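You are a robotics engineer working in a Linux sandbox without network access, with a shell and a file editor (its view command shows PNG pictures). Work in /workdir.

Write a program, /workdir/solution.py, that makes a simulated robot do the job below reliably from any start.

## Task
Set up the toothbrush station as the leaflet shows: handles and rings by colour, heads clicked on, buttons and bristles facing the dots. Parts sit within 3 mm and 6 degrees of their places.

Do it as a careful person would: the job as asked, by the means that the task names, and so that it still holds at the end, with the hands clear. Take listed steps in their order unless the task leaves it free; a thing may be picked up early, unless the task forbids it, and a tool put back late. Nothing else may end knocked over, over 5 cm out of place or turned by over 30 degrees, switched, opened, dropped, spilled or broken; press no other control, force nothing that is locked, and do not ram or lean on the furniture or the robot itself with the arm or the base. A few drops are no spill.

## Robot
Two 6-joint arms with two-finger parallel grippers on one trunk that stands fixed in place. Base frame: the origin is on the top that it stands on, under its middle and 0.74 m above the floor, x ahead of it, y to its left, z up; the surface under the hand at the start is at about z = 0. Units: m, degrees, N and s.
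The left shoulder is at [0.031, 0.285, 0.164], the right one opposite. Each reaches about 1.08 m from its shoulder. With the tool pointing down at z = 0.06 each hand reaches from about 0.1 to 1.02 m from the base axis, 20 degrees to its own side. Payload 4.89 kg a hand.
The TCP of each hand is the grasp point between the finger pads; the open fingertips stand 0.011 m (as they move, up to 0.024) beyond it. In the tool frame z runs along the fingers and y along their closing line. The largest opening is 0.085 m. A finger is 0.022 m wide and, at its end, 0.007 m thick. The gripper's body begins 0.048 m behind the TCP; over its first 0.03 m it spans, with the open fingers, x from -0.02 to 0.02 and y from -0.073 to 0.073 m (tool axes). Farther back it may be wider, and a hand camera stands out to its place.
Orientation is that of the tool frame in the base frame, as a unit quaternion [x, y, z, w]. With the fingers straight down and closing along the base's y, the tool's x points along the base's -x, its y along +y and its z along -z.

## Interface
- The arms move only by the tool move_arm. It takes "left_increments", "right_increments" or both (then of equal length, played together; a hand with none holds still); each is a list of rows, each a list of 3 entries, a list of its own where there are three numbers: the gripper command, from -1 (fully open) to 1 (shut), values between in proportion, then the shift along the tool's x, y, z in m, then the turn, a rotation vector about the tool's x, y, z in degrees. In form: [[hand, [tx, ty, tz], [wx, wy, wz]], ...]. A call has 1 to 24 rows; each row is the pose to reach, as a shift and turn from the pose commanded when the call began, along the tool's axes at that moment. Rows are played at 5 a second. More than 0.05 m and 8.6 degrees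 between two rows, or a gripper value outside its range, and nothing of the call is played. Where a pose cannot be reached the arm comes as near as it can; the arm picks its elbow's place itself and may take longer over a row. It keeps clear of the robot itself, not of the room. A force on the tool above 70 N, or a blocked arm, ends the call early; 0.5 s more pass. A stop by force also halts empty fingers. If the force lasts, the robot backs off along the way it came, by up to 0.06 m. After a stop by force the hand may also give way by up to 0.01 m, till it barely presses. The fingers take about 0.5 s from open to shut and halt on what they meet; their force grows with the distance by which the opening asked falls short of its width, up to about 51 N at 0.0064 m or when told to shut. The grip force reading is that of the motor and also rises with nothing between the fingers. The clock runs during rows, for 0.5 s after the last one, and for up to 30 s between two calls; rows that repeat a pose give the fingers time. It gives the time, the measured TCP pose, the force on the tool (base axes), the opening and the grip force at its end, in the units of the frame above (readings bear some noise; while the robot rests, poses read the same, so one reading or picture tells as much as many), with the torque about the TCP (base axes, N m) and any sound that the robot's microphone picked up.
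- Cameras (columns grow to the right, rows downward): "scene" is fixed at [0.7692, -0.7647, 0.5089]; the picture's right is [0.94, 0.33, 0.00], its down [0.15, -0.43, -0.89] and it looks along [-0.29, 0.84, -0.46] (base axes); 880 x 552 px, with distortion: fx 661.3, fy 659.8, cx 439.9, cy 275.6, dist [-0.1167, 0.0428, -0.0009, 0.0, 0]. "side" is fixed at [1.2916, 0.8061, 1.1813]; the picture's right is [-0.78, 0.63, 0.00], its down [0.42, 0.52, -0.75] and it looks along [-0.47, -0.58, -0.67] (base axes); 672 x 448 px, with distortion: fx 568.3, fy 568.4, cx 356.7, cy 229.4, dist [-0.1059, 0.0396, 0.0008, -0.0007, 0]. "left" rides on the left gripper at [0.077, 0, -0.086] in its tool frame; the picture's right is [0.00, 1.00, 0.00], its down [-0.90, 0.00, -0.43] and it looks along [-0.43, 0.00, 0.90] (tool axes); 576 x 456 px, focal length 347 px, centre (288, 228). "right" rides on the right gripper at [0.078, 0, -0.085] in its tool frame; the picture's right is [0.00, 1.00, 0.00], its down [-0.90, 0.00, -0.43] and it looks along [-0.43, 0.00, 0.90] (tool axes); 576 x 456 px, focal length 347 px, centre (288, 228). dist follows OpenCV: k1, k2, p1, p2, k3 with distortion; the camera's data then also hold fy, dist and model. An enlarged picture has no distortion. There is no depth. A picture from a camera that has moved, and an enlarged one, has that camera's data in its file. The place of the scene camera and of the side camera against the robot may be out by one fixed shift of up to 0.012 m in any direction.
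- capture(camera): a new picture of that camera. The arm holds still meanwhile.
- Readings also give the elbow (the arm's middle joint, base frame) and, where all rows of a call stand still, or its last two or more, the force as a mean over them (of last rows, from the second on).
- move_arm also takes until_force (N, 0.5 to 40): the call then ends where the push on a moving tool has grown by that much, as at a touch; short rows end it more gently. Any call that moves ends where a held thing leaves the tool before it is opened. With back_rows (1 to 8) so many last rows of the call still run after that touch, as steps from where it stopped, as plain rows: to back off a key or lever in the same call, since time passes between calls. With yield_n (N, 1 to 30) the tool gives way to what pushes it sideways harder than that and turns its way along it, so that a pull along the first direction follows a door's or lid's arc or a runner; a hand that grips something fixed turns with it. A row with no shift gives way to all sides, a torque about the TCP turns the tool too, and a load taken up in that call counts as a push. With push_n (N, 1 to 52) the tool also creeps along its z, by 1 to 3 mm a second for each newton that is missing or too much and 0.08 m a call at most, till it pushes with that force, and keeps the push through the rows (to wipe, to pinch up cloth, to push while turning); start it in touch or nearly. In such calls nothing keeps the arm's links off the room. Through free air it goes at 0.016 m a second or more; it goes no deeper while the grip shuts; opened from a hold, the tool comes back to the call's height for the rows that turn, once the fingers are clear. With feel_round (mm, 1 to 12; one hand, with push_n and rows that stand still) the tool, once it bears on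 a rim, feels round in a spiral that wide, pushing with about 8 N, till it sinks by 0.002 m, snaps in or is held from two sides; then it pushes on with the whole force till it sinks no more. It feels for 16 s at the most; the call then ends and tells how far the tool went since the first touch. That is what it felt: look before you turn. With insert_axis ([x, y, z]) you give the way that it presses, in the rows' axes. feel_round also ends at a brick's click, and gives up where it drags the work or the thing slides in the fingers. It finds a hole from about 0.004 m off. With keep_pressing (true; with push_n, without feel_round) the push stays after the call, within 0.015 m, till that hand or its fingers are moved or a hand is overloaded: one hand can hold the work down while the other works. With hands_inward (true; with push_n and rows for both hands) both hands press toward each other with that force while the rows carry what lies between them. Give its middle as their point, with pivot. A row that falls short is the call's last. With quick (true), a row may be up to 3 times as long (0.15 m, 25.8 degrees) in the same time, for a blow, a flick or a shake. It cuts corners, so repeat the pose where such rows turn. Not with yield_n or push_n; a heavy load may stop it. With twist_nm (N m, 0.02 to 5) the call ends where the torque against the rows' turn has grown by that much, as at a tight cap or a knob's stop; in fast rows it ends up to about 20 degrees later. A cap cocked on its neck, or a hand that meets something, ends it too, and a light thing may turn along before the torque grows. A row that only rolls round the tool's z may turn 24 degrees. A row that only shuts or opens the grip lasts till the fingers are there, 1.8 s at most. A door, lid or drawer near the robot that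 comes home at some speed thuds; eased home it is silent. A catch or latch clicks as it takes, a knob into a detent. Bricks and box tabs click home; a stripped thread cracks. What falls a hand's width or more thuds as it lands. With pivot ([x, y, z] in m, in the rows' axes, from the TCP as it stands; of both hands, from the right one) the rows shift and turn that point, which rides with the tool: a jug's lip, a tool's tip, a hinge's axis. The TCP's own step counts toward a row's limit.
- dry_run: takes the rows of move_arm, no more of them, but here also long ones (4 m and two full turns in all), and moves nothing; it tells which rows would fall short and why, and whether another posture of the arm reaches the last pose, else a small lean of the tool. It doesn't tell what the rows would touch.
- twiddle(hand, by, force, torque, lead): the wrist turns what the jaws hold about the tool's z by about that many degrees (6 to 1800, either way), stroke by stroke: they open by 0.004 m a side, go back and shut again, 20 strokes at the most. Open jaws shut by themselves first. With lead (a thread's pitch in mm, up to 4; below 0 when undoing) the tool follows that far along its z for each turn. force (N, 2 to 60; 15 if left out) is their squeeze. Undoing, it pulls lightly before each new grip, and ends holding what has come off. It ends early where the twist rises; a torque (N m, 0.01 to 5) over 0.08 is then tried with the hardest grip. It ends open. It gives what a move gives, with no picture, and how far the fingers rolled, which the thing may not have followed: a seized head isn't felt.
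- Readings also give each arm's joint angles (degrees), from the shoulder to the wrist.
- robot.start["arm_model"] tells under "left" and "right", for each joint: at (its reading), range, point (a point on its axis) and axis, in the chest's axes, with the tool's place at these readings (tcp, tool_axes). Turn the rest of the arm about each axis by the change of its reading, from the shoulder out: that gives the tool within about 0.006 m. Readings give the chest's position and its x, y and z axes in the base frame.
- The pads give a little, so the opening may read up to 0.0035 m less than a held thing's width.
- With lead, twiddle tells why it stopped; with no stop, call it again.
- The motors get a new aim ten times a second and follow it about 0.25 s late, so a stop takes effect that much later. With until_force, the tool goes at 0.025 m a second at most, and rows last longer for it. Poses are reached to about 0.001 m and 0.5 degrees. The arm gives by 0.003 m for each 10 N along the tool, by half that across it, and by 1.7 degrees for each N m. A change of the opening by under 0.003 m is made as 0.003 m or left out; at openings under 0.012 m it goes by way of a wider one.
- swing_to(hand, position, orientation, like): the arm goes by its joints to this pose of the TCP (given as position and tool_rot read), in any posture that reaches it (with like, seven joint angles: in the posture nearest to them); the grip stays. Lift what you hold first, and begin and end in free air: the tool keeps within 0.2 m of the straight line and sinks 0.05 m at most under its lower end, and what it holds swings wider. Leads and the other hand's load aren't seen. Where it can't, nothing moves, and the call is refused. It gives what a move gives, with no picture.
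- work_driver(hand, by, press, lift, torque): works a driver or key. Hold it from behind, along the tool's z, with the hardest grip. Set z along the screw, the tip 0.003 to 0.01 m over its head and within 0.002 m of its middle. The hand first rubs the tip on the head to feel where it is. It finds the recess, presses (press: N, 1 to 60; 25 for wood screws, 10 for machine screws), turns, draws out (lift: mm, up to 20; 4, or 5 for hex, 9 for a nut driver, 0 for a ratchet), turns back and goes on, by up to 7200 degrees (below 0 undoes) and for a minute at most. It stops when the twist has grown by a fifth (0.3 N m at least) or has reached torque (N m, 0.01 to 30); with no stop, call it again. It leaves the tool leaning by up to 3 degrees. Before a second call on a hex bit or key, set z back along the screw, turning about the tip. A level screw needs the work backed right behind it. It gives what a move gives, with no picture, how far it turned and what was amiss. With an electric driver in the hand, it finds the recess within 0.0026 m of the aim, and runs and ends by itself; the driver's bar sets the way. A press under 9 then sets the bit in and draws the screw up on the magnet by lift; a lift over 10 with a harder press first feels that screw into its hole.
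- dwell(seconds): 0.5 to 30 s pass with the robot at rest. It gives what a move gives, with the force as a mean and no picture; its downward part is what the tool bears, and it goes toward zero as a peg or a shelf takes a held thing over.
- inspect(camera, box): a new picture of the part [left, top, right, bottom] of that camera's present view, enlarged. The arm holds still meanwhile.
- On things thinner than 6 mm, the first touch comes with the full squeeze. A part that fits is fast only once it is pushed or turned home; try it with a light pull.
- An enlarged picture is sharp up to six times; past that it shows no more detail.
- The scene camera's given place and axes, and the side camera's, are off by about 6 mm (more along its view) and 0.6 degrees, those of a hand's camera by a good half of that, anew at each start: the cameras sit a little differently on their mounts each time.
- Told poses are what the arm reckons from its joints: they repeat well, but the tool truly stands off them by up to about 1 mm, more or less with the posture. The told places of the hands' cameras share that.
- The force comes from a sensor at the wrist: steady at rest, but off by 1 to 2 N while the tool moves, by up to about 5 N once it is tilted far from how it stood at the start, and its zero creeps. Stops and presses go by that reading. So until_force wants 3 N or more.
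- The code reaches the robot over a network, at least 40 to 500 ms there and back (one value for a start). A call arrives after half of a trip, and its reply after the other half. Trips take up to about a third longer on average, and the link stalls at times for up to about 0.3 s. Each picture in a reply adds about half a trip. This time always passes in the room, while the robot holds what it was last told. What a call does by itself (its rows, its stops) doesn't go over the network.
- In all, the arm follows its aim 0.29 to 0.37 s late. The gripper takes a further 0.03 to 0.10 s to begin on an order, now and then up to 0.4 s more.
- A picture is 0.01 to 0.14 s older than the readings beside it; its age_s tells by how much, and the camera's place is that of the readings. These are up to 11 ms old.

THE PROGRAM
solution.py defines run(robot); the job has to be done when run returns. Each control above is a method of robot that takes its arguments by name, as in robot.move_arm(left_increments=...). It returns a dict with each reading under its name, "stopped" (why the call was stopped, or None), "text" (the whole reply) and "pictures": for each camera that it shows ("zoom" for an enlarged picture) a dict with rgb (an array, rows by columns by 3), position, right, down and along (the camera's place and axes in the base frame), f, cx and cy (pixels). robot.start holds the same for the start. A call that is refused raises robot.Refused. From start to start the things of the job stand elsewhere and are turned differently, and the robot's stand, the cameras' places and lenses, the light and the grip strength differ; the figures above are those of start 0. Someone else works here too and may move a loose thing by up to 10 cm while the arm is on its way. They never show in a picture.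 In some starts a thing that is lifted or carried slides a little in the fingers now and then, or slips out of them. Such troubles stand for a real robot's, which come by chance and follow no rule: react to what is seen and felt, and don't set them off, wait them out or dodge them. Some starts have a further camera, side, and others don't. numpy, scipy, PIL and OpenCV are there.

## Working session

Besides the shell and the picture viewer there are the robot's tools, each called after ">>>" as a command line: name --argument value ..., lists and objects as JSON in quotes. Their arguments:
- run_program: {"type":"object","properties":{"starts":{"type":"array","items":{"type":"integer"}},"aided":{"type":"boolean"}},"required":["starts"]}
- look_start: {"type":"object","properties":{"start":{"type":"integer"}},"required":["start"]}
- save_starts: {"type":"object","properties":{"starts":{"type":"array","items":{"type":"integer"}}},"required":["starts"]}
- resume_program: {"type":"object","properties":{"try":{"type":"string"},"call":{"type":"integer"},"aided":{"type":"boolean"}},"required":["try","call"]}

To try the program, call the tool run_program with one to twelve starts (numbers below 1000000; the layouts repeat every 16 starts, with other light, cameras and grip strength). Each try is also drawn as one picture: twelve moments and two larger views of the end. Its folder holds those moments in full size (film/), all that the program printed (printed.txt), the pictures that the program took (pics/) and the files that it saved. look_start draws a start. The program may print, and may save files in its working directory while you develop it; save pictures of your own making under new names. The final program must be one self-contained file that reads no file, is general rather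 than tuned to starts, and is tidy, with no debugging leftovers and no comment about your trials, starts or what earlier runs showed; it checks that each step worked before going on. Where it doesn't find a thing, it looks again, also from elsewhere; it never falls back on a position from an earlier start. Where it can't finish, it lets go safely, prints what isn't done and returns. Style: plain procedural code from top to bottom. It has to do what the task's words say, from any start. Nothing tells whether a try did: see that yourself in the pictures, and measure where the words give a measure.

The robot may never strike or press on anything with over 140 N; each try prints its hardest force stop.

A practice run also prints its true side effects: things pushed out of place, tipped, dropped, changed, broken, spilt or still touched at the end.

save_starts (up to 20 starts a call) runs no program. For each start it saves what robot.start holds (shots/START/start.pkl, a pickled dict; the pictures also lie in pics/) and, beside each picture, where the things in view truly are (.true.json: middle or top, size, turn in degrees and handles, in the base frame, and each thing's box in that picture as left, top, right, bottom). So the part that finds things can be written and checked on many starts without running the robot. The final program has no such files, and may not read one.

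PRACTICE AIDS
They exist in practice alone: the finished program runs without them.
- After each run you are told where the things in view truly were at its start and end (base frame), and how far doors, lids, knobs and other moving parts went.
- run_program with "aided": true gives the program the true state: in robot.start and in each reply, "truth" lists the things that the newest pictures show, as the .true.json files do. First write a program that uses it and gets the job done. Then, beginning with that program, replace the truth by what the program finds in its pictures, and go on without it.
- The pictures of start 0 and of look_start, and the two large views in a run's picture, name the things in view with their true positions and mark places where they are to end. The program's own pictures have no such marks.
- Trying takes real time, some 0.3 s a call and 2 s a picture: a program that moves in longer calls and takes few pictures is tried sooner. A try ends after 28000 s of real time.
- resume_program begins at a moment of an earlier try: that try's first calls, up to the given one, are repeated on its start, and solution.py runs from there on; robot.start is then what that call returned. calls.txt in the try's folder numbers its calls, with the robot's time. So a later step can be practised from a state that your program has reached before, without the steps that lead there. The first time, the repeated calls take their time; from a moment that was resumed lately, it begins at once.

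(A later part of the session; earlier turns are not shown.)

>>> run_program --starts '[2,3,4,6,7,8,9,10,11,12,13,14]' --aided true

```text
start 2: the program crashed; ended at 47 s after 27 calls; force stops 0; side effects: none; picture: runs/011_start2/film.png
truly, at the start (base frame, m): charging stand middle [0.525, -0.128, 0.025], turned 90.0 degrees; toothbrush handle middle [0.53, -0.418, 0.084], turned 115.0 degrees; marker ring middle [0.38, -0.157, 0.018], turned 90.0 degrees; toothbrush handle middle [0.42, -0.418, 0.084], turned 50.0 degrees; marker ring middle [0.38, -0.045, 0.018], turned 90.0 degrees; toothbrush handle middle [0.53, -0.343, 0.084], turned 90.0 degrees; marker ring middle [0.38, -0.213, 0.018], turned 90.0 degrees; toothbrush handle middle [0.42, -0.343, 0.084], turned 145.0 degrees; marker ring middle [0.38, -0.101, 0.018], turned 90.0 degrees; brush head middle [0.547, 0.072, 0.047], turned 90.0 degrees; brush head middle [0.547, 0.147, 0.047], turned 90.0 degrees; brush head middle [0.447, 0.072, 0.047], turned 90.0 degrees; brush head middle [0.447, 0.147, 0.047], turned 90.0 degrees; blue work board middle [0.495, -0.128, 0.01], turned 90.0 degrees
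truly, at the end (base frame, m): charging stand middle [0.525, -0.128, 0.025], turned 90.0 degrees; toothbrush handle middle [0.53, -0.418, 0.084], turned 115.0 degrees; marker ring middle [0.38, -0.157, 0.018], turned 90.0 degrees; toothbrush handle middle [0.42, -0.418, 0.084], turned 50.0 degrees; marker ring middle [0.38, -0.045, 0.018], turned 90.0 degrees; toothbrush handle middle [0.53, -0.343, 0.084], turned 90.0 degrees; marker ring middle [0.38, -0.213, 0.018], turned 90.0 degrees; toothbrush handle middle [0.42, -0.343, 0.084], turned 145.0 degrees; marker ring middle [0.38, -0.101, 0.018], turned 90.0 degrees; brush head middle [0.547, 0.072, 0.047], turned 90.0 degrees; brush head middle [0.547, 0.147, 0.047], turned 90.0 degrees; brush head middle [0.447, 0.072, 0.047], turned 90.0 degrees; brush head middle [0.447, 0.147, 0.047], turned 90.0 degrees; peg middle [0.425, 0.4, 0.008], turned 80.0 degrees; peg tray middle [0.31, 0.41, 0.015], turned 90.0 degrees; blue work board middle [0.495, -0.128, 0.01], turned 90.0 degrees
calibrated True ['teal', 'pink', 'yellow', 'purple']
Traceback (most recent call last):
  File "solution.py", line 840, in run
    _run(_Spy(robot))
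    ~~~~^^^^^^^^^^^^^
  File "solution.py", line 763, in run
    print("calibrated", calibrate(hand), cell["colours"])
                        ~~~~~~~~~^^^^^^
  File "solution.py", line 824, in g
    out = f(*a, **k)
  File "solution.py", line 524, in calibrate
    stand = find_stand(hand)
  File "solution.py", line 824, in g
    out = f(*a, **k)
  File "solution.py", line 518, in find_stand
    raise RuntimeError("the stand wasn't found")
RuntimeError: the stand wasn't found

start 3: the program ran to its end; ended at 613 s after 309 calls; force stops 0; side effects: none; picture: runs/011_start3/film.png
truly, at the start (base frame, m): charging stand middle [0.537, -0.121, 0.025], turned 91.0 degrees; toothbrush handle middle [0.546, -0.411, 0.084], turned 116.0 degrees; marker ring middle [0.393, -0.152, 0.018], turned 91.0 degrees; toothbrush handle middle [0.436, -0.412, 0.084], turned 51.0 degrees; marker ring middle [0.391, -0.04, 0.018], turned 91.0 degrees; toothbrush handle middle [0.545, -0.336, 0.084], turned 91.0 degrees; marker ring middle [0.393, -0.208, 0.018], turned 91.0 degrees; toothbrush handle middle [0.435, -0.337, 0.084], turned 146.0 degrees; marker ring middle [0.392, -0.096, 0.018], turned 91.0 degrees; brush head middle [0.556, 0.079, 0.047], turned 91.0 degrees; brush head middle [0.555, 0.154, 0.047], turned 91.0 degrees; brush head middle [0.456, 0.078, 0.047], turned 91.0 degrees; brush head middle [0.455, 0.153, 0.047], turned 91.0 degrees; blue work board middle [0.507, -0.121, 0.01], turned 91.0 degrees; blue pyjama top middle [0.291, -0.592, 0.036], its own corners (two of the hem, then the upper outer ends) [[0.296, -0.671, 0.005], [0.286, -0.599, 0.005], [0.389, -0.543, 0.005], [0.214, -0.647, 0.005]], the middle of its top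 edge [0.312, -0.508, 0.009], 20% lying open; washing tub middle [0.3, -0.595, 0.042], turned 0.0 degrees
truly, at the end (base frame, m): charging stand middle [0.537, -0.121, 0.025], turned 91.0 degrees; toothbrush handle middle [0.533, -0.211, 0.1], turned 92.0 degrees; marker ring middle [0.534, -0.211, 0.153], turned 89.0 degrees; toothbrush handle middle [0.532, -0.152, 0.1], turned 91.0 degrees; marker ring middle [0.532, -0.151, 0.153], turned 91.0 degrees; toothbrush handle middle [0.531, -0.09, 0.1], turned 91.0 degrees; marker ring middle [0.532, -0.091, 0.153], turned 91.0 degrees; toothbrush handle middle [0.531, -0.03, 0.1], turned 90.0 degrees; marker ring middle [0.531, -0.03, 0.153], turned 91.0 degrees; brush head middle [0.533, -0.03, 0.196], turned 90.0 degrees; brush head middle [0.534, -0.152, 0.196], turned 90.0 degrees; brush head middle [0.533, -0.09, 0.197], turned 91.0 degrees; brush head middle [0.535, -0.211, 0.196], turned 91.0 degrees; peg middle [0.425, 0.4, 0.008], turned 80.0 degrees; peg tray middle [0.31, 0.41, 0.015], turned 90.0 degrees
calibrated True ['teal', 'pink', 'yellow', 'purple']
calibrated True ['teal', 'pink', 'yellow', 'purple']
HANDLE 0 True 115
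HANDLE 1 True 176
HANDLE 2 True 228
HANDLE 3 True 290
RING 0 True 327
RING 1 True 358
RING 2 True 395
RING 3 True 423
HEAD 0 True 481
HEAD 1 True 524
HEAD 2 True 567
HEAD 3 True 609

start 4: the program ran to its end; ended at 552 s after 311 calls; force stops 0; side effects: none; picture: runs/011_start4/film.png
truly, at the start (base frame, m): charging stand middle [0.529, -0.049, 0.025], turned 91.0 degrees; toothbrush handle middle [0.538, -0.339, 0.084], turned 116.0 degrees; marker ring middle [0.384, -0.08, 0.018], turned 91.0 degrees; toothbrush handle middle [0.428, -0.34, 0.084], turned 51.0 degrees; marker ring middle [0.383, 0.032, 0.018], turned 91.0 degrees; toothbrush handle middle [0.537, -0.264, 0.084], turned 91.0 degrees; marker ring middle [0.385, -0.136, 0.018], turned 91.0 degrees; toothbrush handle middle [0.427, -0.265, 0.084], turned 146.0 degrees; marker ring middle [0.383, -0.024, 0.018], turned 91.0 degrees; brush head middle [0.548, 0.151, 0.047], turned 91.0 degrees; brush head middle [0.547, 0.226, 0.047], turned 91.0 degrees; brush head middle [0.448, 0.15, 0.047], turned 91.0 degrees; brush head middle [0.447, 0.225, 0.047], turned 91.0 degrees; blue work board middle [0.499, -0.049, 0.01], turned 91.0 degrees; peg middle [0.425, 0.4, 0.008], turned 80.0 degrees
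truly, at the end (base frame, m): charging stand middle [0.529, -0.049, 0.025], turned 91.0 degrees; toothbrush handle middle [0.525, -0.139, 0.1], turned 92.0 degrees; marker ring middle [0.524, -0.139, 0.153], turned 90.0 degrees; toothbrush handle middle [0.525, -0.079, 0.1], turned 91.0 degrees; marker ring middle [0.526, -0.079, 0.153], turned 91.0 degrees; toothbrush handle middle [0.523, -0.019, 0.1], turned 93.0 degrees; marker ring middle [0.523, -0.019, 0.153], turned 93.0 degrees; toothbrush handle middle [0.522, 0.04, 0.1], turned 88.0 degrees; marker ring middle [0.522, 0.041, 0.153], turned 91.0 degrees; brush head middle [0.524, 0.04, 0.196], turned 91.0 degrees; brush head middle [0.547, 0.226, 0.047], turned 89.0 degrees; brush head middle [0.448, 0.15, 0.047], turned 91.0 degrees; brush head middle [0.527, -0.08, 0.208], turned 91.0 degrees; peg middle [0.425, 0.4, 0.008], turned 80.0 degrees; peg tray middle [0.31, 0.41, 0.015], turned 90.0 degrees
calibrated True ['teal', 'pink', 'yellow', 'purple']
calibrated True ['teal', 'pink', 'yellow', 'purple']
HANDLE 0 True 107
HANDLE 1 True 170
HANDLE 2 True 204
HANDLE 3 True 256
RING 0 True 294
RING 1 True 322
RING 2 True 356
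RING 3 True 378
HEAD 0 False 437
HEAD 1 False 468
HEAD 2 False 514
HEAD 3 True 549

start 6: the program ran to its end; ended at 466 s after 270 calls; force stops 0; side effects: none; picture: runs/011_start6/film.png
truly, at the start (base frame, m): charging stand middle [0.535, -0.077, 0.025], turned 90.0 degrees; toothbrush handle middle [0.542, -0.367, 0.084], turned 115.0 degrees; marker ring middle [0.39, -0.107, 0.018], turned 90.0 degrees; toothbrush handle middle [0.432, -0.367, 0.084], turned 50.0 degrees; marker ring middle [0.39, 0.005, 0.018], turned 90.0 degrees; toothbrush handle middle [0.542, -0.292, 0.084], turned 90.0 degrees; marker ring middle [0.391, -0.163, 0.018], turned 90.0 degrees; toothbrush handle middle [0.432, -0.292, 0.084], turned 145.0 degrees; marker ring middle [0.39, -0.051, 0.018], turned 90.0 degrees; brush head middle [0.556, 0.123, 0.047], turned 90.0 degrees; brush head middle [0.556, 0.198, 0.047], turned 90.0 degrees; brush head middle [0.456, 0.123, 0.047], turned 90.0 degrees; brush head middle [0.456, 0.198, 0.047], turned 90.0 degrees; blue work board middle [0.505, -0.077, 0.01], turned 90.0 degrees; peg middle [0.425, 0.4, 0.008], turned 80.0 degrees; peg tray middle [0.31, 0.41, 0.015], turned 90.0 degrees
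truly, at the end (base frame, m): charging stand middle [0.535, -0.077, 0.025], turned 90.0 degrees; toothbrush handle middle [0.531, -0.166, 0.1], turned 90.0 degrees; marker ring middle [0.531, -0.166, 0.153], turned 91.0 degrees; toothbrush handle middle [0.432, -0.367, 0.084], turned 50.0 degrees; marker ring middle [0.355, -0.012, 0.012], turned 60.0 degrees; toothbrush handle middle [0.53, -0.047, 0.1], turned 90.0 degrees; marker ring middle [0.53, -0.047, 0.153], turned 90.0 degrees; toothbrush handle middle [0.529, 0.014, 0.1], turned 90.0 degrees; marker ring middle [0.529, 0.014, 0.153], turned 91.0 degrees; brush head middle [0.532, -0.047, 0.196], turned 91.0 degrees; brush head middle [0.531, 0.014, 0.196], turned 91.0 degrees; brush head middle [0.456, 0.122, 0.047], turned 87.0 degrees; brush head middle [0.533, -0.166, 0.196], turned 91.0 degrees; peg middle [0.425, 0.4, 0.008], turned 80.0 degrees; peg tray middle [0.31, 0.41, 0.015], turned 90.0 degrees
calibrated True ['teal', 'pink', 'yellow', 'purple']
calibrated True ['teal', 'pink', 'yellow', 'purple']
HANDLE 0 True 99
HANDLE 1 False 140
HANDLE 2 True 188
HANDLE 3 True 240
RING 0 True 273
RING 1  index, f(hand, index, poses[0]), round(cell["reply"]["time"]))
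                       ~^^^^^^^^^^^^^^^^^^^^^^^
  File "solution.py", line 824, in g
    out = f(*a, **k)
  File "solution.py", line 714, in place_ring
    handle = cell["handles"][index]
             ~~~~~~~~~~~~~~~^^^^^^^
KeyError: 1

RING 2 True 307
RING 3 True 333
HEAD 0 True 376
HEAD 1  index, f(hand, index, poses[0]), round(cell["reply"]["time"]))
                       ~^^^^^^^^^^^^^^^^^^^^^^^
  File "solution.py", line 824, in g
    out = f(*a, **k)
  File "solution.py", line 733, in place_head
    handle = cell["handles"][index]
             ~~~~~~~~~~~~~~~^^^^^^^
KeyError: 1

HEAD 2 True 425
HEAD 3 True 463

start 7: the program ran to its end; ended at 519 s after 278 calls; force stops 0; side effects: none; picture: runs/011_start7/film.png
truly, at the start (base frame, m): charging stand middle [0.545, -0.063, 0.025], turned 91.0 degrees; toothbrush handle middle [0.556, -0.353, 0.084], turned 116.0 degrees; marker ring middle [0.401, -0.095, 0.018], turned 91.0 degrees; toothbrush handle middle [0.446, -0.355, 0.084], turned 51.0 degrees; marker ring middle [0.398, 0.017, 0.018], turned 91.0 degrees; toothbrush handle middle [0.555, -0.278, 0.084], turned 91.0 degrees; marker ring middle [0.402, -0.151, 0.018], turned 91.0 degrees; toothbrush handle middle [0.445, -0.28, 0.084], turned 146.0 degrees; marker ring middle [0.399, -0.039, 0.018], turned 91.0 degrees; brush head middle [0.562, 0.138, 0.047], turned 91.0 degrees; brush head middle [0.561, 0.213, 0.047], turned 91.0 degrees; brush head middle [0.462, 0.135, 0.047], turned 91.0 degrees; brush head middle [0.461, 0.21, 0.047], turned 91.0 degrees; peg middle [0.425, 0.4, 0.008], turned 80.0 degrees; blue work board middle [0.515, -0.063, 0.01], turned 91.0 degrees; blue pyjama top middle [0.291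, -0.592, 0.036], its own corners (two of the hem, then the upper outer ends) [[0.296, -0.671, 0.005], [0.286, -0.599, 0.005], [0.389, -0.543, 0.005], [0.214, -0.647, 0.005]], the middle of its top edge [0.312, -0.508, 0.009], 20% lying open
truly, at the end (base frame, m): charging stand middle [0.545, -0.063, 0.025], turned 91.0 degrees; toothbrush handle middle [0.541, -0.153, 0.1], turned 92.0 degrees; marker ring middle [0.541, -0.153, 0.153], turned 91.0 degrees; toothbrush handle middle [0.446, -0.355, 0.084], turned 51.0 degrees; marker ring middle [0.398, 0.017, 0.018], turned 91.0 degrees; toothbrush handle middle [0.538, -0.034, 0.1], turned 91.0 degrees; marker ring middle [0.538, -0.033, 0.153], turned 91.0 degrees; toothbrush handle middle [0.537, 0.027, 0.1], turned 91.0 degrees; marker ring middle [0.537, 0.027, 0.153], turned 91.0 degrees; brush head middle [0.562, 0.138, 0.047], turned 90.0 degrees; brush head middle [0.539, 0.027, 0.196], turned 92.0 degrees; brush head middle [0.543, -0.153, 0.196], turned 92.0 degrees; brush head middle [0.54, -0.033, 0.196], turned 92.0 degrees; peg middle [0.425, 0.4, 0.008], turned 80.0 degrees; peg tray middle [0.31, 0.41, 0.015], turned 90.0 degrees
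calibrated True ['teal', 'pink', 'yellow', 'purple']
calibrated True ['teal', 'pink', 'yellow', 'purple']
HANDLE 0 True 109
HANDLE 1 False 163
HANDLE 2 True 205
HANDLE 3 True 263
RING 0 True 298
RING 1  index, f(hand, index, poses[0]), round(cell["reply"]["time"]))
                       ~^^^^^^^^^^^^^^^^^^^^^^^
  File "solution.py", line 824, in g
    out = f(*a, **k)
  File "solution.py", line 714, in place_ring
    handle = cell["handles"][index]
             ~~~~~~~~~~~~~~~^^^^^^^
KeyError: 1

RING 2 True 338
RING 3 True 367
HEAD 0 True 415
HEAD 1  index, f(hand, index, poses[0]), round(cell["reply"]["time"]))
                       ~^^^^^^^^^^^^^^^^^^^^^^^
  File "solution.py", line 824, in g
    out = f(*a, **k)
  File "solution.py", line 733, in place_head
    handle = cell["handles"][index]
             ~~~~~~~~~~~~~~~^^^^^^^
KeyError: 1

HEAD 2 True 473
HEAD 3 True 515

start 8: the program ran to its end; ended at 536 s after 321 calls; force stops 0; side effects: none; picture: runs/011_start8/film.png
truly, at the start (base frame, m): charging stand middle [0.544, -0.112, 0.025], turned 93.0 degrees; toothbrush handle middle [0.562, -0.402, 0.084], turned 118.0 degrees; marker ring middle [0.4, -0.148, 0.018], turned 93.0 degrees; toothbrush handle middle [0.452, -0.407, 0.084], turned 53.0 degrees; marker ring middle [0.395, -0.036, 0.018], turned 93.0 degrees; toothbrush handle middle [0.558, -0.327, 0.084], turned 93.0 degrees; marker ring middle [0.403, -0.204, 0.018], turned 93.0 degrees; toothbrush handle middle [0.449, -0.332, 0.084], turned 148.0 degrees; marker ring middle [0.398, -0.092, 0.018], turned 93.0 degrees; brush head middle [0.557, 0.088, 0.047], turned 93.0 degrees; brush head middle [0.553, 0.163, 0.047], turned 93.0 degrees; brush head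 middle [0.457, 0.084, 0.047], turned 93.0 degrees; brush head middle [0.454, 0.159, 0.047], turned 93.0 degrees; leaflet middle [0.219, -0.149, 0.133], turned 91.0 degrees; blue work board middle [0.514, -0.114, 0.01], turned 93.0 degrees; blue pyjama top middle [0.291, -0.592, 0.036], its own corners (two of the hem, then the upper outer ends) [[0.296, -0.671, 0.005], [0.286, -0.599, 0.005], [0.389, -0.543, 0.005], [0.214, -0.647, 0.005]], the middle of its top edge [0.312, -0.508, 0.009], 20% lying open
truly, at the end (base frame, m): charging stand middle [0.544, -0.112, 0.025], turned 93.0 degrees; toothbrush handle middle [0.543, -0.203, 0.1], turned 94.0 degrees; marker ring middle [0.543, -0.202, 0.153], turned 93.0 degrees; toothbrush handle middle [0.541, -0.143, 0.1], turned 93.0 degrees; marker ring middle [0.541, -0.143, 0.153], turned 92.0 degrees; toothbrush handle middle [0.537, -0.083, 0.1], turned 93.0 degrees; marker ring middle [0.536, -0.082, 0.153], turned 93.0 degrees; toothbrush handle middle [0.534, -0.022, 0.1], turned 92.0 degrees; marker ring middle [0.535, -0.021, 0.153], turned 93.0 degrees; brush head middle [0.539, -0.082, 0.196], turned 93.0 degrees; brush head middle [0.536, -0.022, 0.196], turned 93.0 degrees; brush head middle [0.543, -0.143, 0.196], turned 93.0 degrees; brush head middle [0.545, -0.203, 0.196], turned 93.0 degrees; peg middle [0.425, 0.4, 0.008], turned 80.0 degrees; peg tray middle [0.31, 0.41, 0.015], turned 90.0 degrees
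calibrated True ['teal', 'pink', 'yellow', 'purple']
calibrated True ['teal', 'pink', 'yellow', 'purple']
HANDLE 0 True 92
HANDLE 1 True 154
HANDLE 2 True 200
HANDLE 3 True 255
RING 0 True 286
RING 1 True 312
RING 2 True 342
RING 3 True 372
HEAD 0 True 421
HEAD 1 True 459
HEAD 2 True 491
HEAD 3 True 532

start 9: the program ran to its end; ended at 544 s after 280 calls; force stops 0; side effects: none; picture: runs/011_start9/film.png
truly, at the start (base frame, m): charging stand middle [0.522, -0.12, 0.025], turned 91.0 degrees; toothbrush handle middle [0.531, -0.41, 0.084], turned 116.0 degrees; marker ring middle [0.377, -0.151, 0.018], turned 91.0 degrees; toothbrush handle middle [0.421, -0.412, 0.084], turned 51.0 degrees; marker ring middle [0.375, -0.039, 0.018], turned 91.0 degrees; toothbrush handle middle [0.53, -0.335, 0.084], turned 91.0 degrees; marker ring middle [0.378, -0.207, 0.018], turned 91.0 degrees; toothbrush handle middle [0.42, -0.337, 0.084], turned 146.0 degrees; marker ring middle [0.376, -0.095, 0.018], turned 91.0 degrees; brush head middle [0.541, 0.08, 0.047], turned 91.0 degrees; brush head middle [0.54, 0.155, 0.047], turned 91.0 degrees; brush head middle [0.441, 0.079, 0.047], turned 91.0 degrees; brush head middle [0.44, 0.154, 0.047], turned 91.0 degrees; blue work board middle [0.492, -0.121, 0.01], turned 91.0 degrees; blue pyjama top middle [0.291, -0.592, 0.036], its own corners (two of the hem, then the upper outer ends) [[0.296, -0.671, 0.005], [0.286, -0.599, 0.005], [0.389, -0.543, 0.005], [0.214, -0.647, 0.005]], the middle of its top edge [0.312, -0.508, 0.009], 20% lying open; washing tub middle [0.3, -0.595, 0.042], turned 0.0 degrees
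truly, at the end (base frame, m): charging stand middle [0.522, -0.12, 0.025], turned 91.0 degrees; toothbrush handle middle [0.518, -0.21, 0.1], turned 92.0 degrees; marker ring middle [0.518, -0.209, 0.153], turned 91.0 degrees; toothbrush handle middle [0.421, -0.412, 0.084], turned 51.0 degrees; marker ring middle [0.381, -0.037, 0.017], turned 93.0 degrees; toothbrush handle middle [0.517, -0.09, 0.1], turned 91.0 degrees; marker ring middle [0.517, -0.091, 0.153], turned 91.0 degrees; toothbrush handle middle [0.516, -0.03, 0.1], turned 91.0 degrees; marker ring middle [0.516, -0.03, 0.153], turned 91.0 degrees; brush head middle [0.519, -0.09, 0.196], turned 91.0 degrees; brush head middle [0.518, -0.03, 0.196], turned 91.0 degrees; brush head middle [0.52, -0.21, 0.196], turned 91.0 degrees; brush head middle [0.439, 0.154, 0.047], turned 91.0 degrees; peg middle [0.425, 0.4, 0.008], turned 80.0 degrees; peg tray middle [0.31, 0.41, 0.015], turned 90.0 degrees
calibrated True ['teal', 'pink', 'yellow', 'purple']
calibrated True ['teal', 'pink', 'yellow', 'purple']
HANDLE 0 True 111
HANDLE 1 False 156
HANDLE 2 True 214
HANDLE 3 True 270
RING 0 True 311
RING 1  index, f(hand, index, poses[0]), round(cell["reply"]["time"]))
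                       ~^^^^^^^^^^^^^^^^^^^^^^^
  File "solution.py", line 824, in g
    out = f(*a, **k)
  File "solution.py", line 714, in place_ring
    handle = cell["handles"][index]
             ~~~~~~~~~~~~~~~^^^^^^^
KeyError: 1

RING 2 True 362
RING 3 True 388
HEAD 0 True 438
HEAD 1  index, f(hand, index, poses[0]), round(cell["reply"]["time"]))
                       ~^^^^^^^^^^^^^^^^^^^^^^^
  File "solution.py", line 824, in g
    out = f(*a, **k)
  File "solution.py", line 733, in place_head
    handle = cell["handles"][index]
             ~~~~~~~~~~~~~~~^^^^^^^
KeyError: 1

HEAD 2 True 495
HEAD 3 True 540

start 10: the program ran to its end; ended at 542 s after 299 calls; force stops 0; side effects: none; picture: runs/011_start10/film.png
truly, at the start (base frame, m): charging stand middle [0.539, -0.052, 0.025], turned 93.0 degrees; toothbrush handle middle [0.557, -0.342, 0.084], turned 118.0 degrees; marker ring middle [0.395, -0.088, 0.018], turned 93.0 degrees; toothbrush handle middle [0.447, -0.347, 0.084], turned 53.0 degrees; marker ring middle [0.39, 0.024, 0.018], turned 93.0 degrees; toothbrush handle middle [0.553, -0.267, 0.084], turned 93.0 degrees; marker ring middle [0.398, -0.144, 0.018], turned 93.0 degrees; toothbrush handle middle [0.444, -0.272, 0.084], turned 148.0 degrees; marker ring middle [0.392, -0.032, 0.018], turned 93.0 degrees; brush head middle [0.551, 0.149, 0.047], turned 93.0 degrees; brush head middle [0.548, 0.224, 0.047], turned 93.0 degrees; brush head middle [0.451, 0.144, 0.047], turned 93.0 degrees; brush head middle [0.448, 0.219, 0.047], turned 93.0 degrees; blue work board middle [0.509, -0.053, 0.01], turned 93.0 degrees; peg middle [0.425, 0.4, 0.008], turned 80.0 degrees; leaflet middle [0.204, -0.075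, 0.133], turned 91.0 degrees
truly, at the end (base frame, m): charging stand middle [0.539, -0.052, 0.025], turned 93.0 degrees; toothbrush handle middle [0.538, -0.141, 0.1], turned 97.0 degrees; marker ring middle [0.538, -0.142, 0.153], turned 93.0 degrees; toothbrush handle middle [0.535, -0.082, 0.1], turned 93.0 degrees; marker ring middle [0.535, -0.083, 0.153], turned 93.0 degrees; toothbrush handle middle [0.532, -0.022, 0.1], turned 93.0 degrees; marker ring middle [0.532, -0.022, 0.153], turned 93.0 degrees; toothbrush handle middle [0.469, -0.146, 0.021], turned 16.0 degrees; marker ring middle [0.393, -0.032, 0.018], turned 92.0 degrees; brush head middle [0.551, 0.149, 0.047], turned 94.0 degrees; brush head middle [0.534, -0.022, 0.196], turned 93.0 degrees; brush head middle [0.54, -0.141, 0.196], turned 93.0 degrees; brush head middle [0.537, -0.082, 0.196], turned 92.0 degrees; peg middle [0.425, 0.4, 0.008], turned 80.0 degrees; peg tray middle [0.31, 0.41, 0.015], turned 90.0 degrees
calibrated True ['teal', 'pink', 'yellow', 'purple']
calibrated True ['teal', 'pink', 'yellow', 'purple']
HANDLE 0 True 101
HANDLE 1 True 172
HANDLE 2 True 205
HANDLE 3 False 292
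RING 0 True 328
RING 1 True 355
RING 2 True 383
RING 3 (hand, shifted(handle @ frame((0, 0, 0.166)) @ inv(held), 0.035 * heading(yaw_of(handle) + 90)), held, 0.2)
                        ~~~~~~~^~~~~~~~~~~~~~~~~~~~~~
ValueError: matmul: Input operand 0 does not have enough dimensions (has 0, gufunc core with signature (n?,k),(k,m?)->(n?,m?) requires 1)

HEAD 0 True 442
HEAD 1 True 484
HEAD 2 True 526
HEAD 3 arry(hand, shifted(handle @ frame((0, 0, 0.161)) @ inv(held), 0.035 * heading(yaw_of(handle))), held, 0.25)
                        ~~~~~~~^~~~~~~~~~~~~~~~~~~~~~
ValueError: matmul: Input operand 0 does not have enough dimensions (has 0, gufunc core with signature (n?,k),(k,m?)->(n?,m?) requires 1)

start 11: the program ran to its end; ended at 655 s after 331 calls; force stops 0; side effects: none; picture: runs/011_start11/film.png
truly, at the start (base frame, m): charging stand middle [0.533, -0.111, 0.025], turned 90.0 degrees; toothbrush handle middle [0.54, -0.401, 0.084], turned 115.0 degrees; marker ring middle [0.388, -0.141, 0.018], turned 90.0 degrees; toothbrush handle middle [0.43, -0.402, 0.084], turned 50.0 degrees; marker ring middle [0.388, -0.029, 0.018], turned 90.0 degrees; toothbrush handle middle [0.539, -0.326, 0.084], turned 90.0 degrees; marker ring middle [0.389, -0.197, 0.018], turned 90.0 degrees; toothbrush handle middle [0.429, -0.327, 0.084], turned 145.0 degrees; marker ring middle [0.388, -0.085, 0.018], turned 90.0 degrees; brush head middle [0.554, 0.089, 0.047], turned 90.0 degrees; brush head middle [0.554, 0.164, 0.047], turned 90.0 degrees; brush head middle [0.454, 0.089, 0.047], turned 90.0 degrees; brush head middle [0.454, 0.164, 0.047], turned 90.0 degrees; peg middle [0.425, 0.4, 0.008], turned 80.0 degrees; blue work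 board middle [0.503, -0.111, 0.01], turned 90.0 degrees; blue pyjama top middle [0.291, -0.592, 0.036], its own corners (two of the hem, then the upper outer ends) [[0.296, -0.671, 0.005], [0.286, -0.599, 0.005], [0.389, -0.543, 0.005], [0.214, -0.647, 0.005]], the middle of its top edge [0.312, -0.508, 0.009], 20% lying open
truly, at the end (base frame, m): charging stand middle [0.533, -0.111, 0.025], turned 90.0 degrees; toothbrush handle middle [0.528, -0.201, 0.1], turned 92.0 degrees; marker ring middle [0.528, -0.201, 0.153], turned 91.0 degrees; toothbrush handle middle [0.528, -0.141, 0.1], turned 90.0 degrees; marker ring middle [0.528, -0.14, 0.153], turned 90.0 degrees; toothbrush handle middle [0.527, -0.081, 0.1], turned 90.0 degrees; marker ring middle [0.527, -0.081, 0.153], turned 90.0 degrees; toothbrush handle middle [0.528, -0.022, 0.1], turned 90.0 degrees; marker ring middle [0.529, -0.021, 0.153], turned 90.0 degrees; brush head middle [0.529, -0.081, 0.196], turned 91.0 degrees; brush head middle [0.53, -0.022, 0.196], turned 91.0 degrees; brush head middle [0.53, -0.201, 0.196], turned 91.0 degrees; brush head middle [0.53, -0.141, 0.196], turned 91.0 degrees; peg middle [0.425, 0.4, 0.008], turned 80.0 degrees; peg tray middle [0.31, 0.41, 0.015], turned 90.0 degrees
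calibrated True ['teal', 'pink', 'yellow', 'purple']
calibrated True ['teal', 'pink', 'yellow', 'purple']
HANDLE 0 True 116
HANDLE 1 True 184
HANDLE 2 True 248
HANDLE 3 True 311
RING 0 True 354
RING 1 True 381
RING 2 True 414
RING 3 True 440
HEAD 0 True 501
HEAD 1 True 551
HEAD 2 True 600
HEAD 3 True 651

start 12: the program ran to its end; ended at 636 s after 322 calls; force stops 0; side effects: none; picture: runs/011_start12/film.png
truly, at the start (base frame, m): charging stand middle [0.528, -0.102, 0.025], turned 89.0 degrees; toothbrush handle middle [0.527, -0.392, 0.084], turned 114.0 degrees; marker ring middle [0.383, -0.128, 0.018], turned 89.0 degrees; toothbrush handle middle [0.417, -0.39, 0.084], turned 49.0 degrees; marker ring middle [0.385, -0.016, 0.018], turned 89.0 degrees; toothbrush handle middle [0.529, -0.317, 0.084], turned 89.0 degrees; marker ring middle [0.382, -0.184, 0.018], turned 89.0 degrees; toothbrush handle middle [0.419, -0.315, 0.084], turned 144.0 degrees; marker ring middle [0.384, -0.072, 0.018], turned 89.0 degrees; brush head middle [0.554, 0.097, 0.047], turned 89.0 degrees; brush head middle [0.556, 0.172, 0.047], turned 89.0 degrees; brush head middle [0.455, 0.099, 0.047], turned 89.0 degrees; brush head middle [0.456, 0.174, 0.047], turned 89.0 degrees; blue work board middle [0.498, -0.102, 0.01], turned 89.0 degrees; blue pyjama top middle [0.291, -0.592, 0.036], its own corners (two of the hem, then the upper outer ends) [[0.296, -0.671, 0.005], [0.286, -0.599, 0.005], [0.389, -0.543, 0.005], [0.214, -0.647, 0.005]], the middle of its top edge [0.312, -0.508, 0.009], 20% lying open; washing tub middle [0.3, -0.595, 0.042], turned 0.0 degrees
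truly, at the end (base frame, m): charging stand middle [0.528, -0.102, 0.025], turned 89.0 degrees; toothbrush handle middle [0.522, -0.191, 0.1], turned 90.0 degrees; marker ring middle [0.523, -0.191, 0.153], turned 89.0 degrees; toothbrush handle middle [0.523, -0.132, 0.1], turned 89.0 degrees; marker ring middle [0.523, -0.132, 0.153], turned 88.0 degrees; toothbrush handle middle [0.524, -0.072, 0.1], turned 89.0 degrees; marker ring middle [0.524, -0.072, 0.153], turned 89.0 degrees; toothbrush handle middle [0.525, -0.012, 0.1], turned 89.0 degrees; marker ring middle [0.526, -0.011, 0.153], turned 89.0 degrees; brush head middle [0.527, -0.012, 0.196], turned 88.0 degrees; brush head middle [0.526, -0.072, 0.196], turned 89.0 degrees; brush head middle [0.525, -0.132, 0.196], turned 88.0 degrees; brush head middle [0.524, -0.192, 0.196], turned 89.0 degrees; peg middle [0.425, 0.4, 0.008], turned 80.0 degrees; peg tray middle [0.31, 0.41, 0.015], turned 90.0 degrees
calibrated True ['teal', 'pink', 'yellow', 'purple']
calibrated True ['teal', 'pink', 'yellow', 'purple']
HANDLE 0 True 117
HANDLE 1 True 184
HANDLE 2 True 242
HANDLE 3 True 307
RING 0 True 349
RING 1 True 379
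RING 2 True 410
RING 3 True 441
HEAD 0 True 494
HEAD 1 True 546
HEAD 2 True 593
HEAD 3 True 632

start 13: the program ran to its end; ended at 619 s after 276 calls; force stops 0; side effects: none; picture: runs/011_start13/film.png
truly, at the start (base frame, m): charging stand middle [0.546, -0.085, 0.025], turned 92.0 degrees; toothbrush handle middle [0.562, -0.375, 0.084], turned 117.0 degrees; marker ring middle [0.402, -0.12, 0.018], turned 92.0 degrees; toothbrush handle middle [0.452, -0.379, 0.084], turned 52.0 degrees; marker ring middle [0.398, -0.008, 0.018], turned 92.0 degrees; toothbrush handle middle [0.559, -0.3, 0.084], turned 92.0 degrees; marker ring middle [0.404, -0.176, 0.018], turned 92.0 degrees; toothbrush handle middle [0.449, -0.304, 0.084], turned 147.0 degrees; marker ring middle [0.4, -0.064, 0.018], turned 92.0 degrees; brush head middle [0.56, 0.115, 0.047], turned 92.0 degrees; brush head middle [0.557, 0.19, 0.047], turned 92.0 degrees; brush head middle [0.46, 0.111, 0.047], turned 92.0 degrees; brush head middle [0.457, 0.186, 0.047], turned 92.0 degrees; blue work board middle [0.516, -0.087, 0.01], turned 92.0 degrees; peg middle [0.425, 0.4, 0.008], turned 80.0 degrees
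truly, at the end (base frame, m): charging stand middle [0.546, -0.085, 0.025], turned 92.0 degrees; toothbrush handle middle [0.544, -0.176, 0.1], turned 93.0 degrees; marker ring middle [0.545, -0.175, 0.153], turned 92.0 degrees; toothbrush handle middle [0.452, -0.379, 0.084], turned 52.0 degrees; marker ring middle [0.395, -0.008, 0.018], turned 92.0 degrees; toothbrush handle middle [0.54, -0.055, 0.1], turned 92.0 degrees; marker ring middle [0.54, -0.055, 0.153], turned 92.0 degrees; toothbrush handle middle [0.537, 0.005, 0.1], turned 92.0 degrees; marker ring middle [0.536, 0.005, 0.153], turned 92.0 degrees; brush head middle [0.56, 0.115, 0.047], turned 90.0 degrees; brush head middle [0.539, 0.005, 0.196], turned 93.0 degrees; brush head middle [0.546, -0.176, 0.196], turned 93.0 degrees; brush head middle [0.542, -0.055, 0.196], turned 93.0 degrees; peg middle [0.425, 0.4, 0.008], turned 80.0 degrees; peg tray middle [0.31, 0.41, 0.015], turned 90.0 degrees
calibrated True ['teal', 'pink', 'yellow', 'purple']
calibrated True ['teal', 'pink', 'yellow', 'purple']
HANDLE 0 True 128
HANDLE 1 False 178
HANDLE 2 True 240
HANDLE 3 True 302
RING 0 True 350
RING 1  index, f(hand, index, poses[0]), round(cell["reply"]["time"]))
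                       ~^^^^^^^^^^^^^^^^^^^^^^^
  File "solution.py", line 824, in g
    out = f(*a, **k)
  File "solution.py", line 714, in place_ring
    handle = cell["handles"][index]
             ~~~~~~~~~~~~~~~^^^^^^^
KeyError: 1

RING 2 True 400
RING 3 True 430
HEAD 0 True 493
HEAD 1  index, f(hand, index, poses[0]), round(cell["reply"]["time"]))
                       ~^^^^^^^^^^^^^^^^^^^^^^^
  File "solution.py", line 824, in g
    out = f(*a, **k)
  File "solution.py", line 733, in place_head
    handle = cell["handles"][index]
             ~~~~~~~~~~~~~~~^^^^^^^
KeyError: 1

HEAD 2 True 568
HEAD 3 True 614

start 14: the program ran to its end; ended at 705 s after 320 calls; force stops 0; side effects: none; picture: runs/011_start14/film.png
truly, at the start (base frame, m): charging stand middle [0.544, -0.083, 0.025], turned 91.0 degrees; toothbrush handle middle [0.552, -0.373, 0.084], turned 116.0 degrees; marker ring middle [0.399, -0.114, 0.018], turned 91.0 degrees; toothbrush handle middle [0.442, -0.375, 0.084], turned 51.0 degrees; marker ring middle [0.398, -0.002, 0.018], turned 91.0 degrees; toothbrush handle middle [0.551, -0.298, 0.084], turned 91.0 degrees; marker ring middle [0.4, -0.17, 0.018], turned 91.0 degrees; toothbrush handle middle [0.441, -0.3, 0.084], turned 146.0 degrees; marker ring middle [0.399, -0.058, 0.018], turned 91.0 degrees; brush head middle [0.564, 0.117, 0.047], turned 91.0 degrees; brush head middle [0.563, 0.192, 0.047], turned 91.0 degrees; brush head middle [0.464, 0.116, 0.047], turned 91.0 degrees; brush head middle [0.463, 0.191, 0.047], turned 91.0 degrees; blue work board middle [0.514, -0.084, 0.01], turned 91.0 degrees; peg middle [0.425, 0.4, 0.008], turned 80.0 degrees; leaflet middle [0.231, -0.119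, 0.133], turned 89.0 degrees
truly, at the end (base frame, m): charging stand middle [0.544, -0.083, 0.025], turned 91.0 degrees; toothbrush handle middle [0.541, -0.173, 0.1], turned 90.0 degrees; marker ring middle [0.541, -0.173, 0.153], turned 91.0 degrees; toothbrush handle middle [0.539, -0.115, 0.1], turned 91.0 degrees; marker ring middle [0.54, -0.115, 0.153], turned 91.0 degrees; toothbrush handle middle [0.538, -0.054, 0.1], turned 91.0 degrees; marker ring middle [0.538, -0.053, 0.153], turned 91.0 degrees; toothbrush handle middle [0.538, 0.007, 0.1], turned 90.0 degrees; marker ring middle [0.538, 0.007, 0.153], turned 91.0 degrees; brush head middle [0.54, -0.054, 0.196], turned 90.0 degrees; brush head middle [0.54, 0.007, 0.196], turned 90.0 degrees; brush head middle [0.543, -0.173, 0.196], turned 90.0 degrees; brush head middle [0.541, -0.115, 0.196], turned 90.0 degrees; peg middle [0.425, 0.4, 0.008], turned 80.0 degrees; peg tray middle [0.31, 0.41, 0.015], turned 90.0 degrees
calibrated True ['teal', 'pink', 'yellow', 'purple']
calibrated True ['teal', 'pink', 'yellow', 'purple']
HANDLE 0 True 136
HANDLE 1 True 216
HANDLE 2 True 272
HANDLE 3 True 336
RING 0 True 386
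RING 1 True 423
RING 2 True 452
RING 3 True 488
HEAD 0 True 552
HEAD 1 True 600
HEAD 2 True 648
HEAD 3 True 701
```

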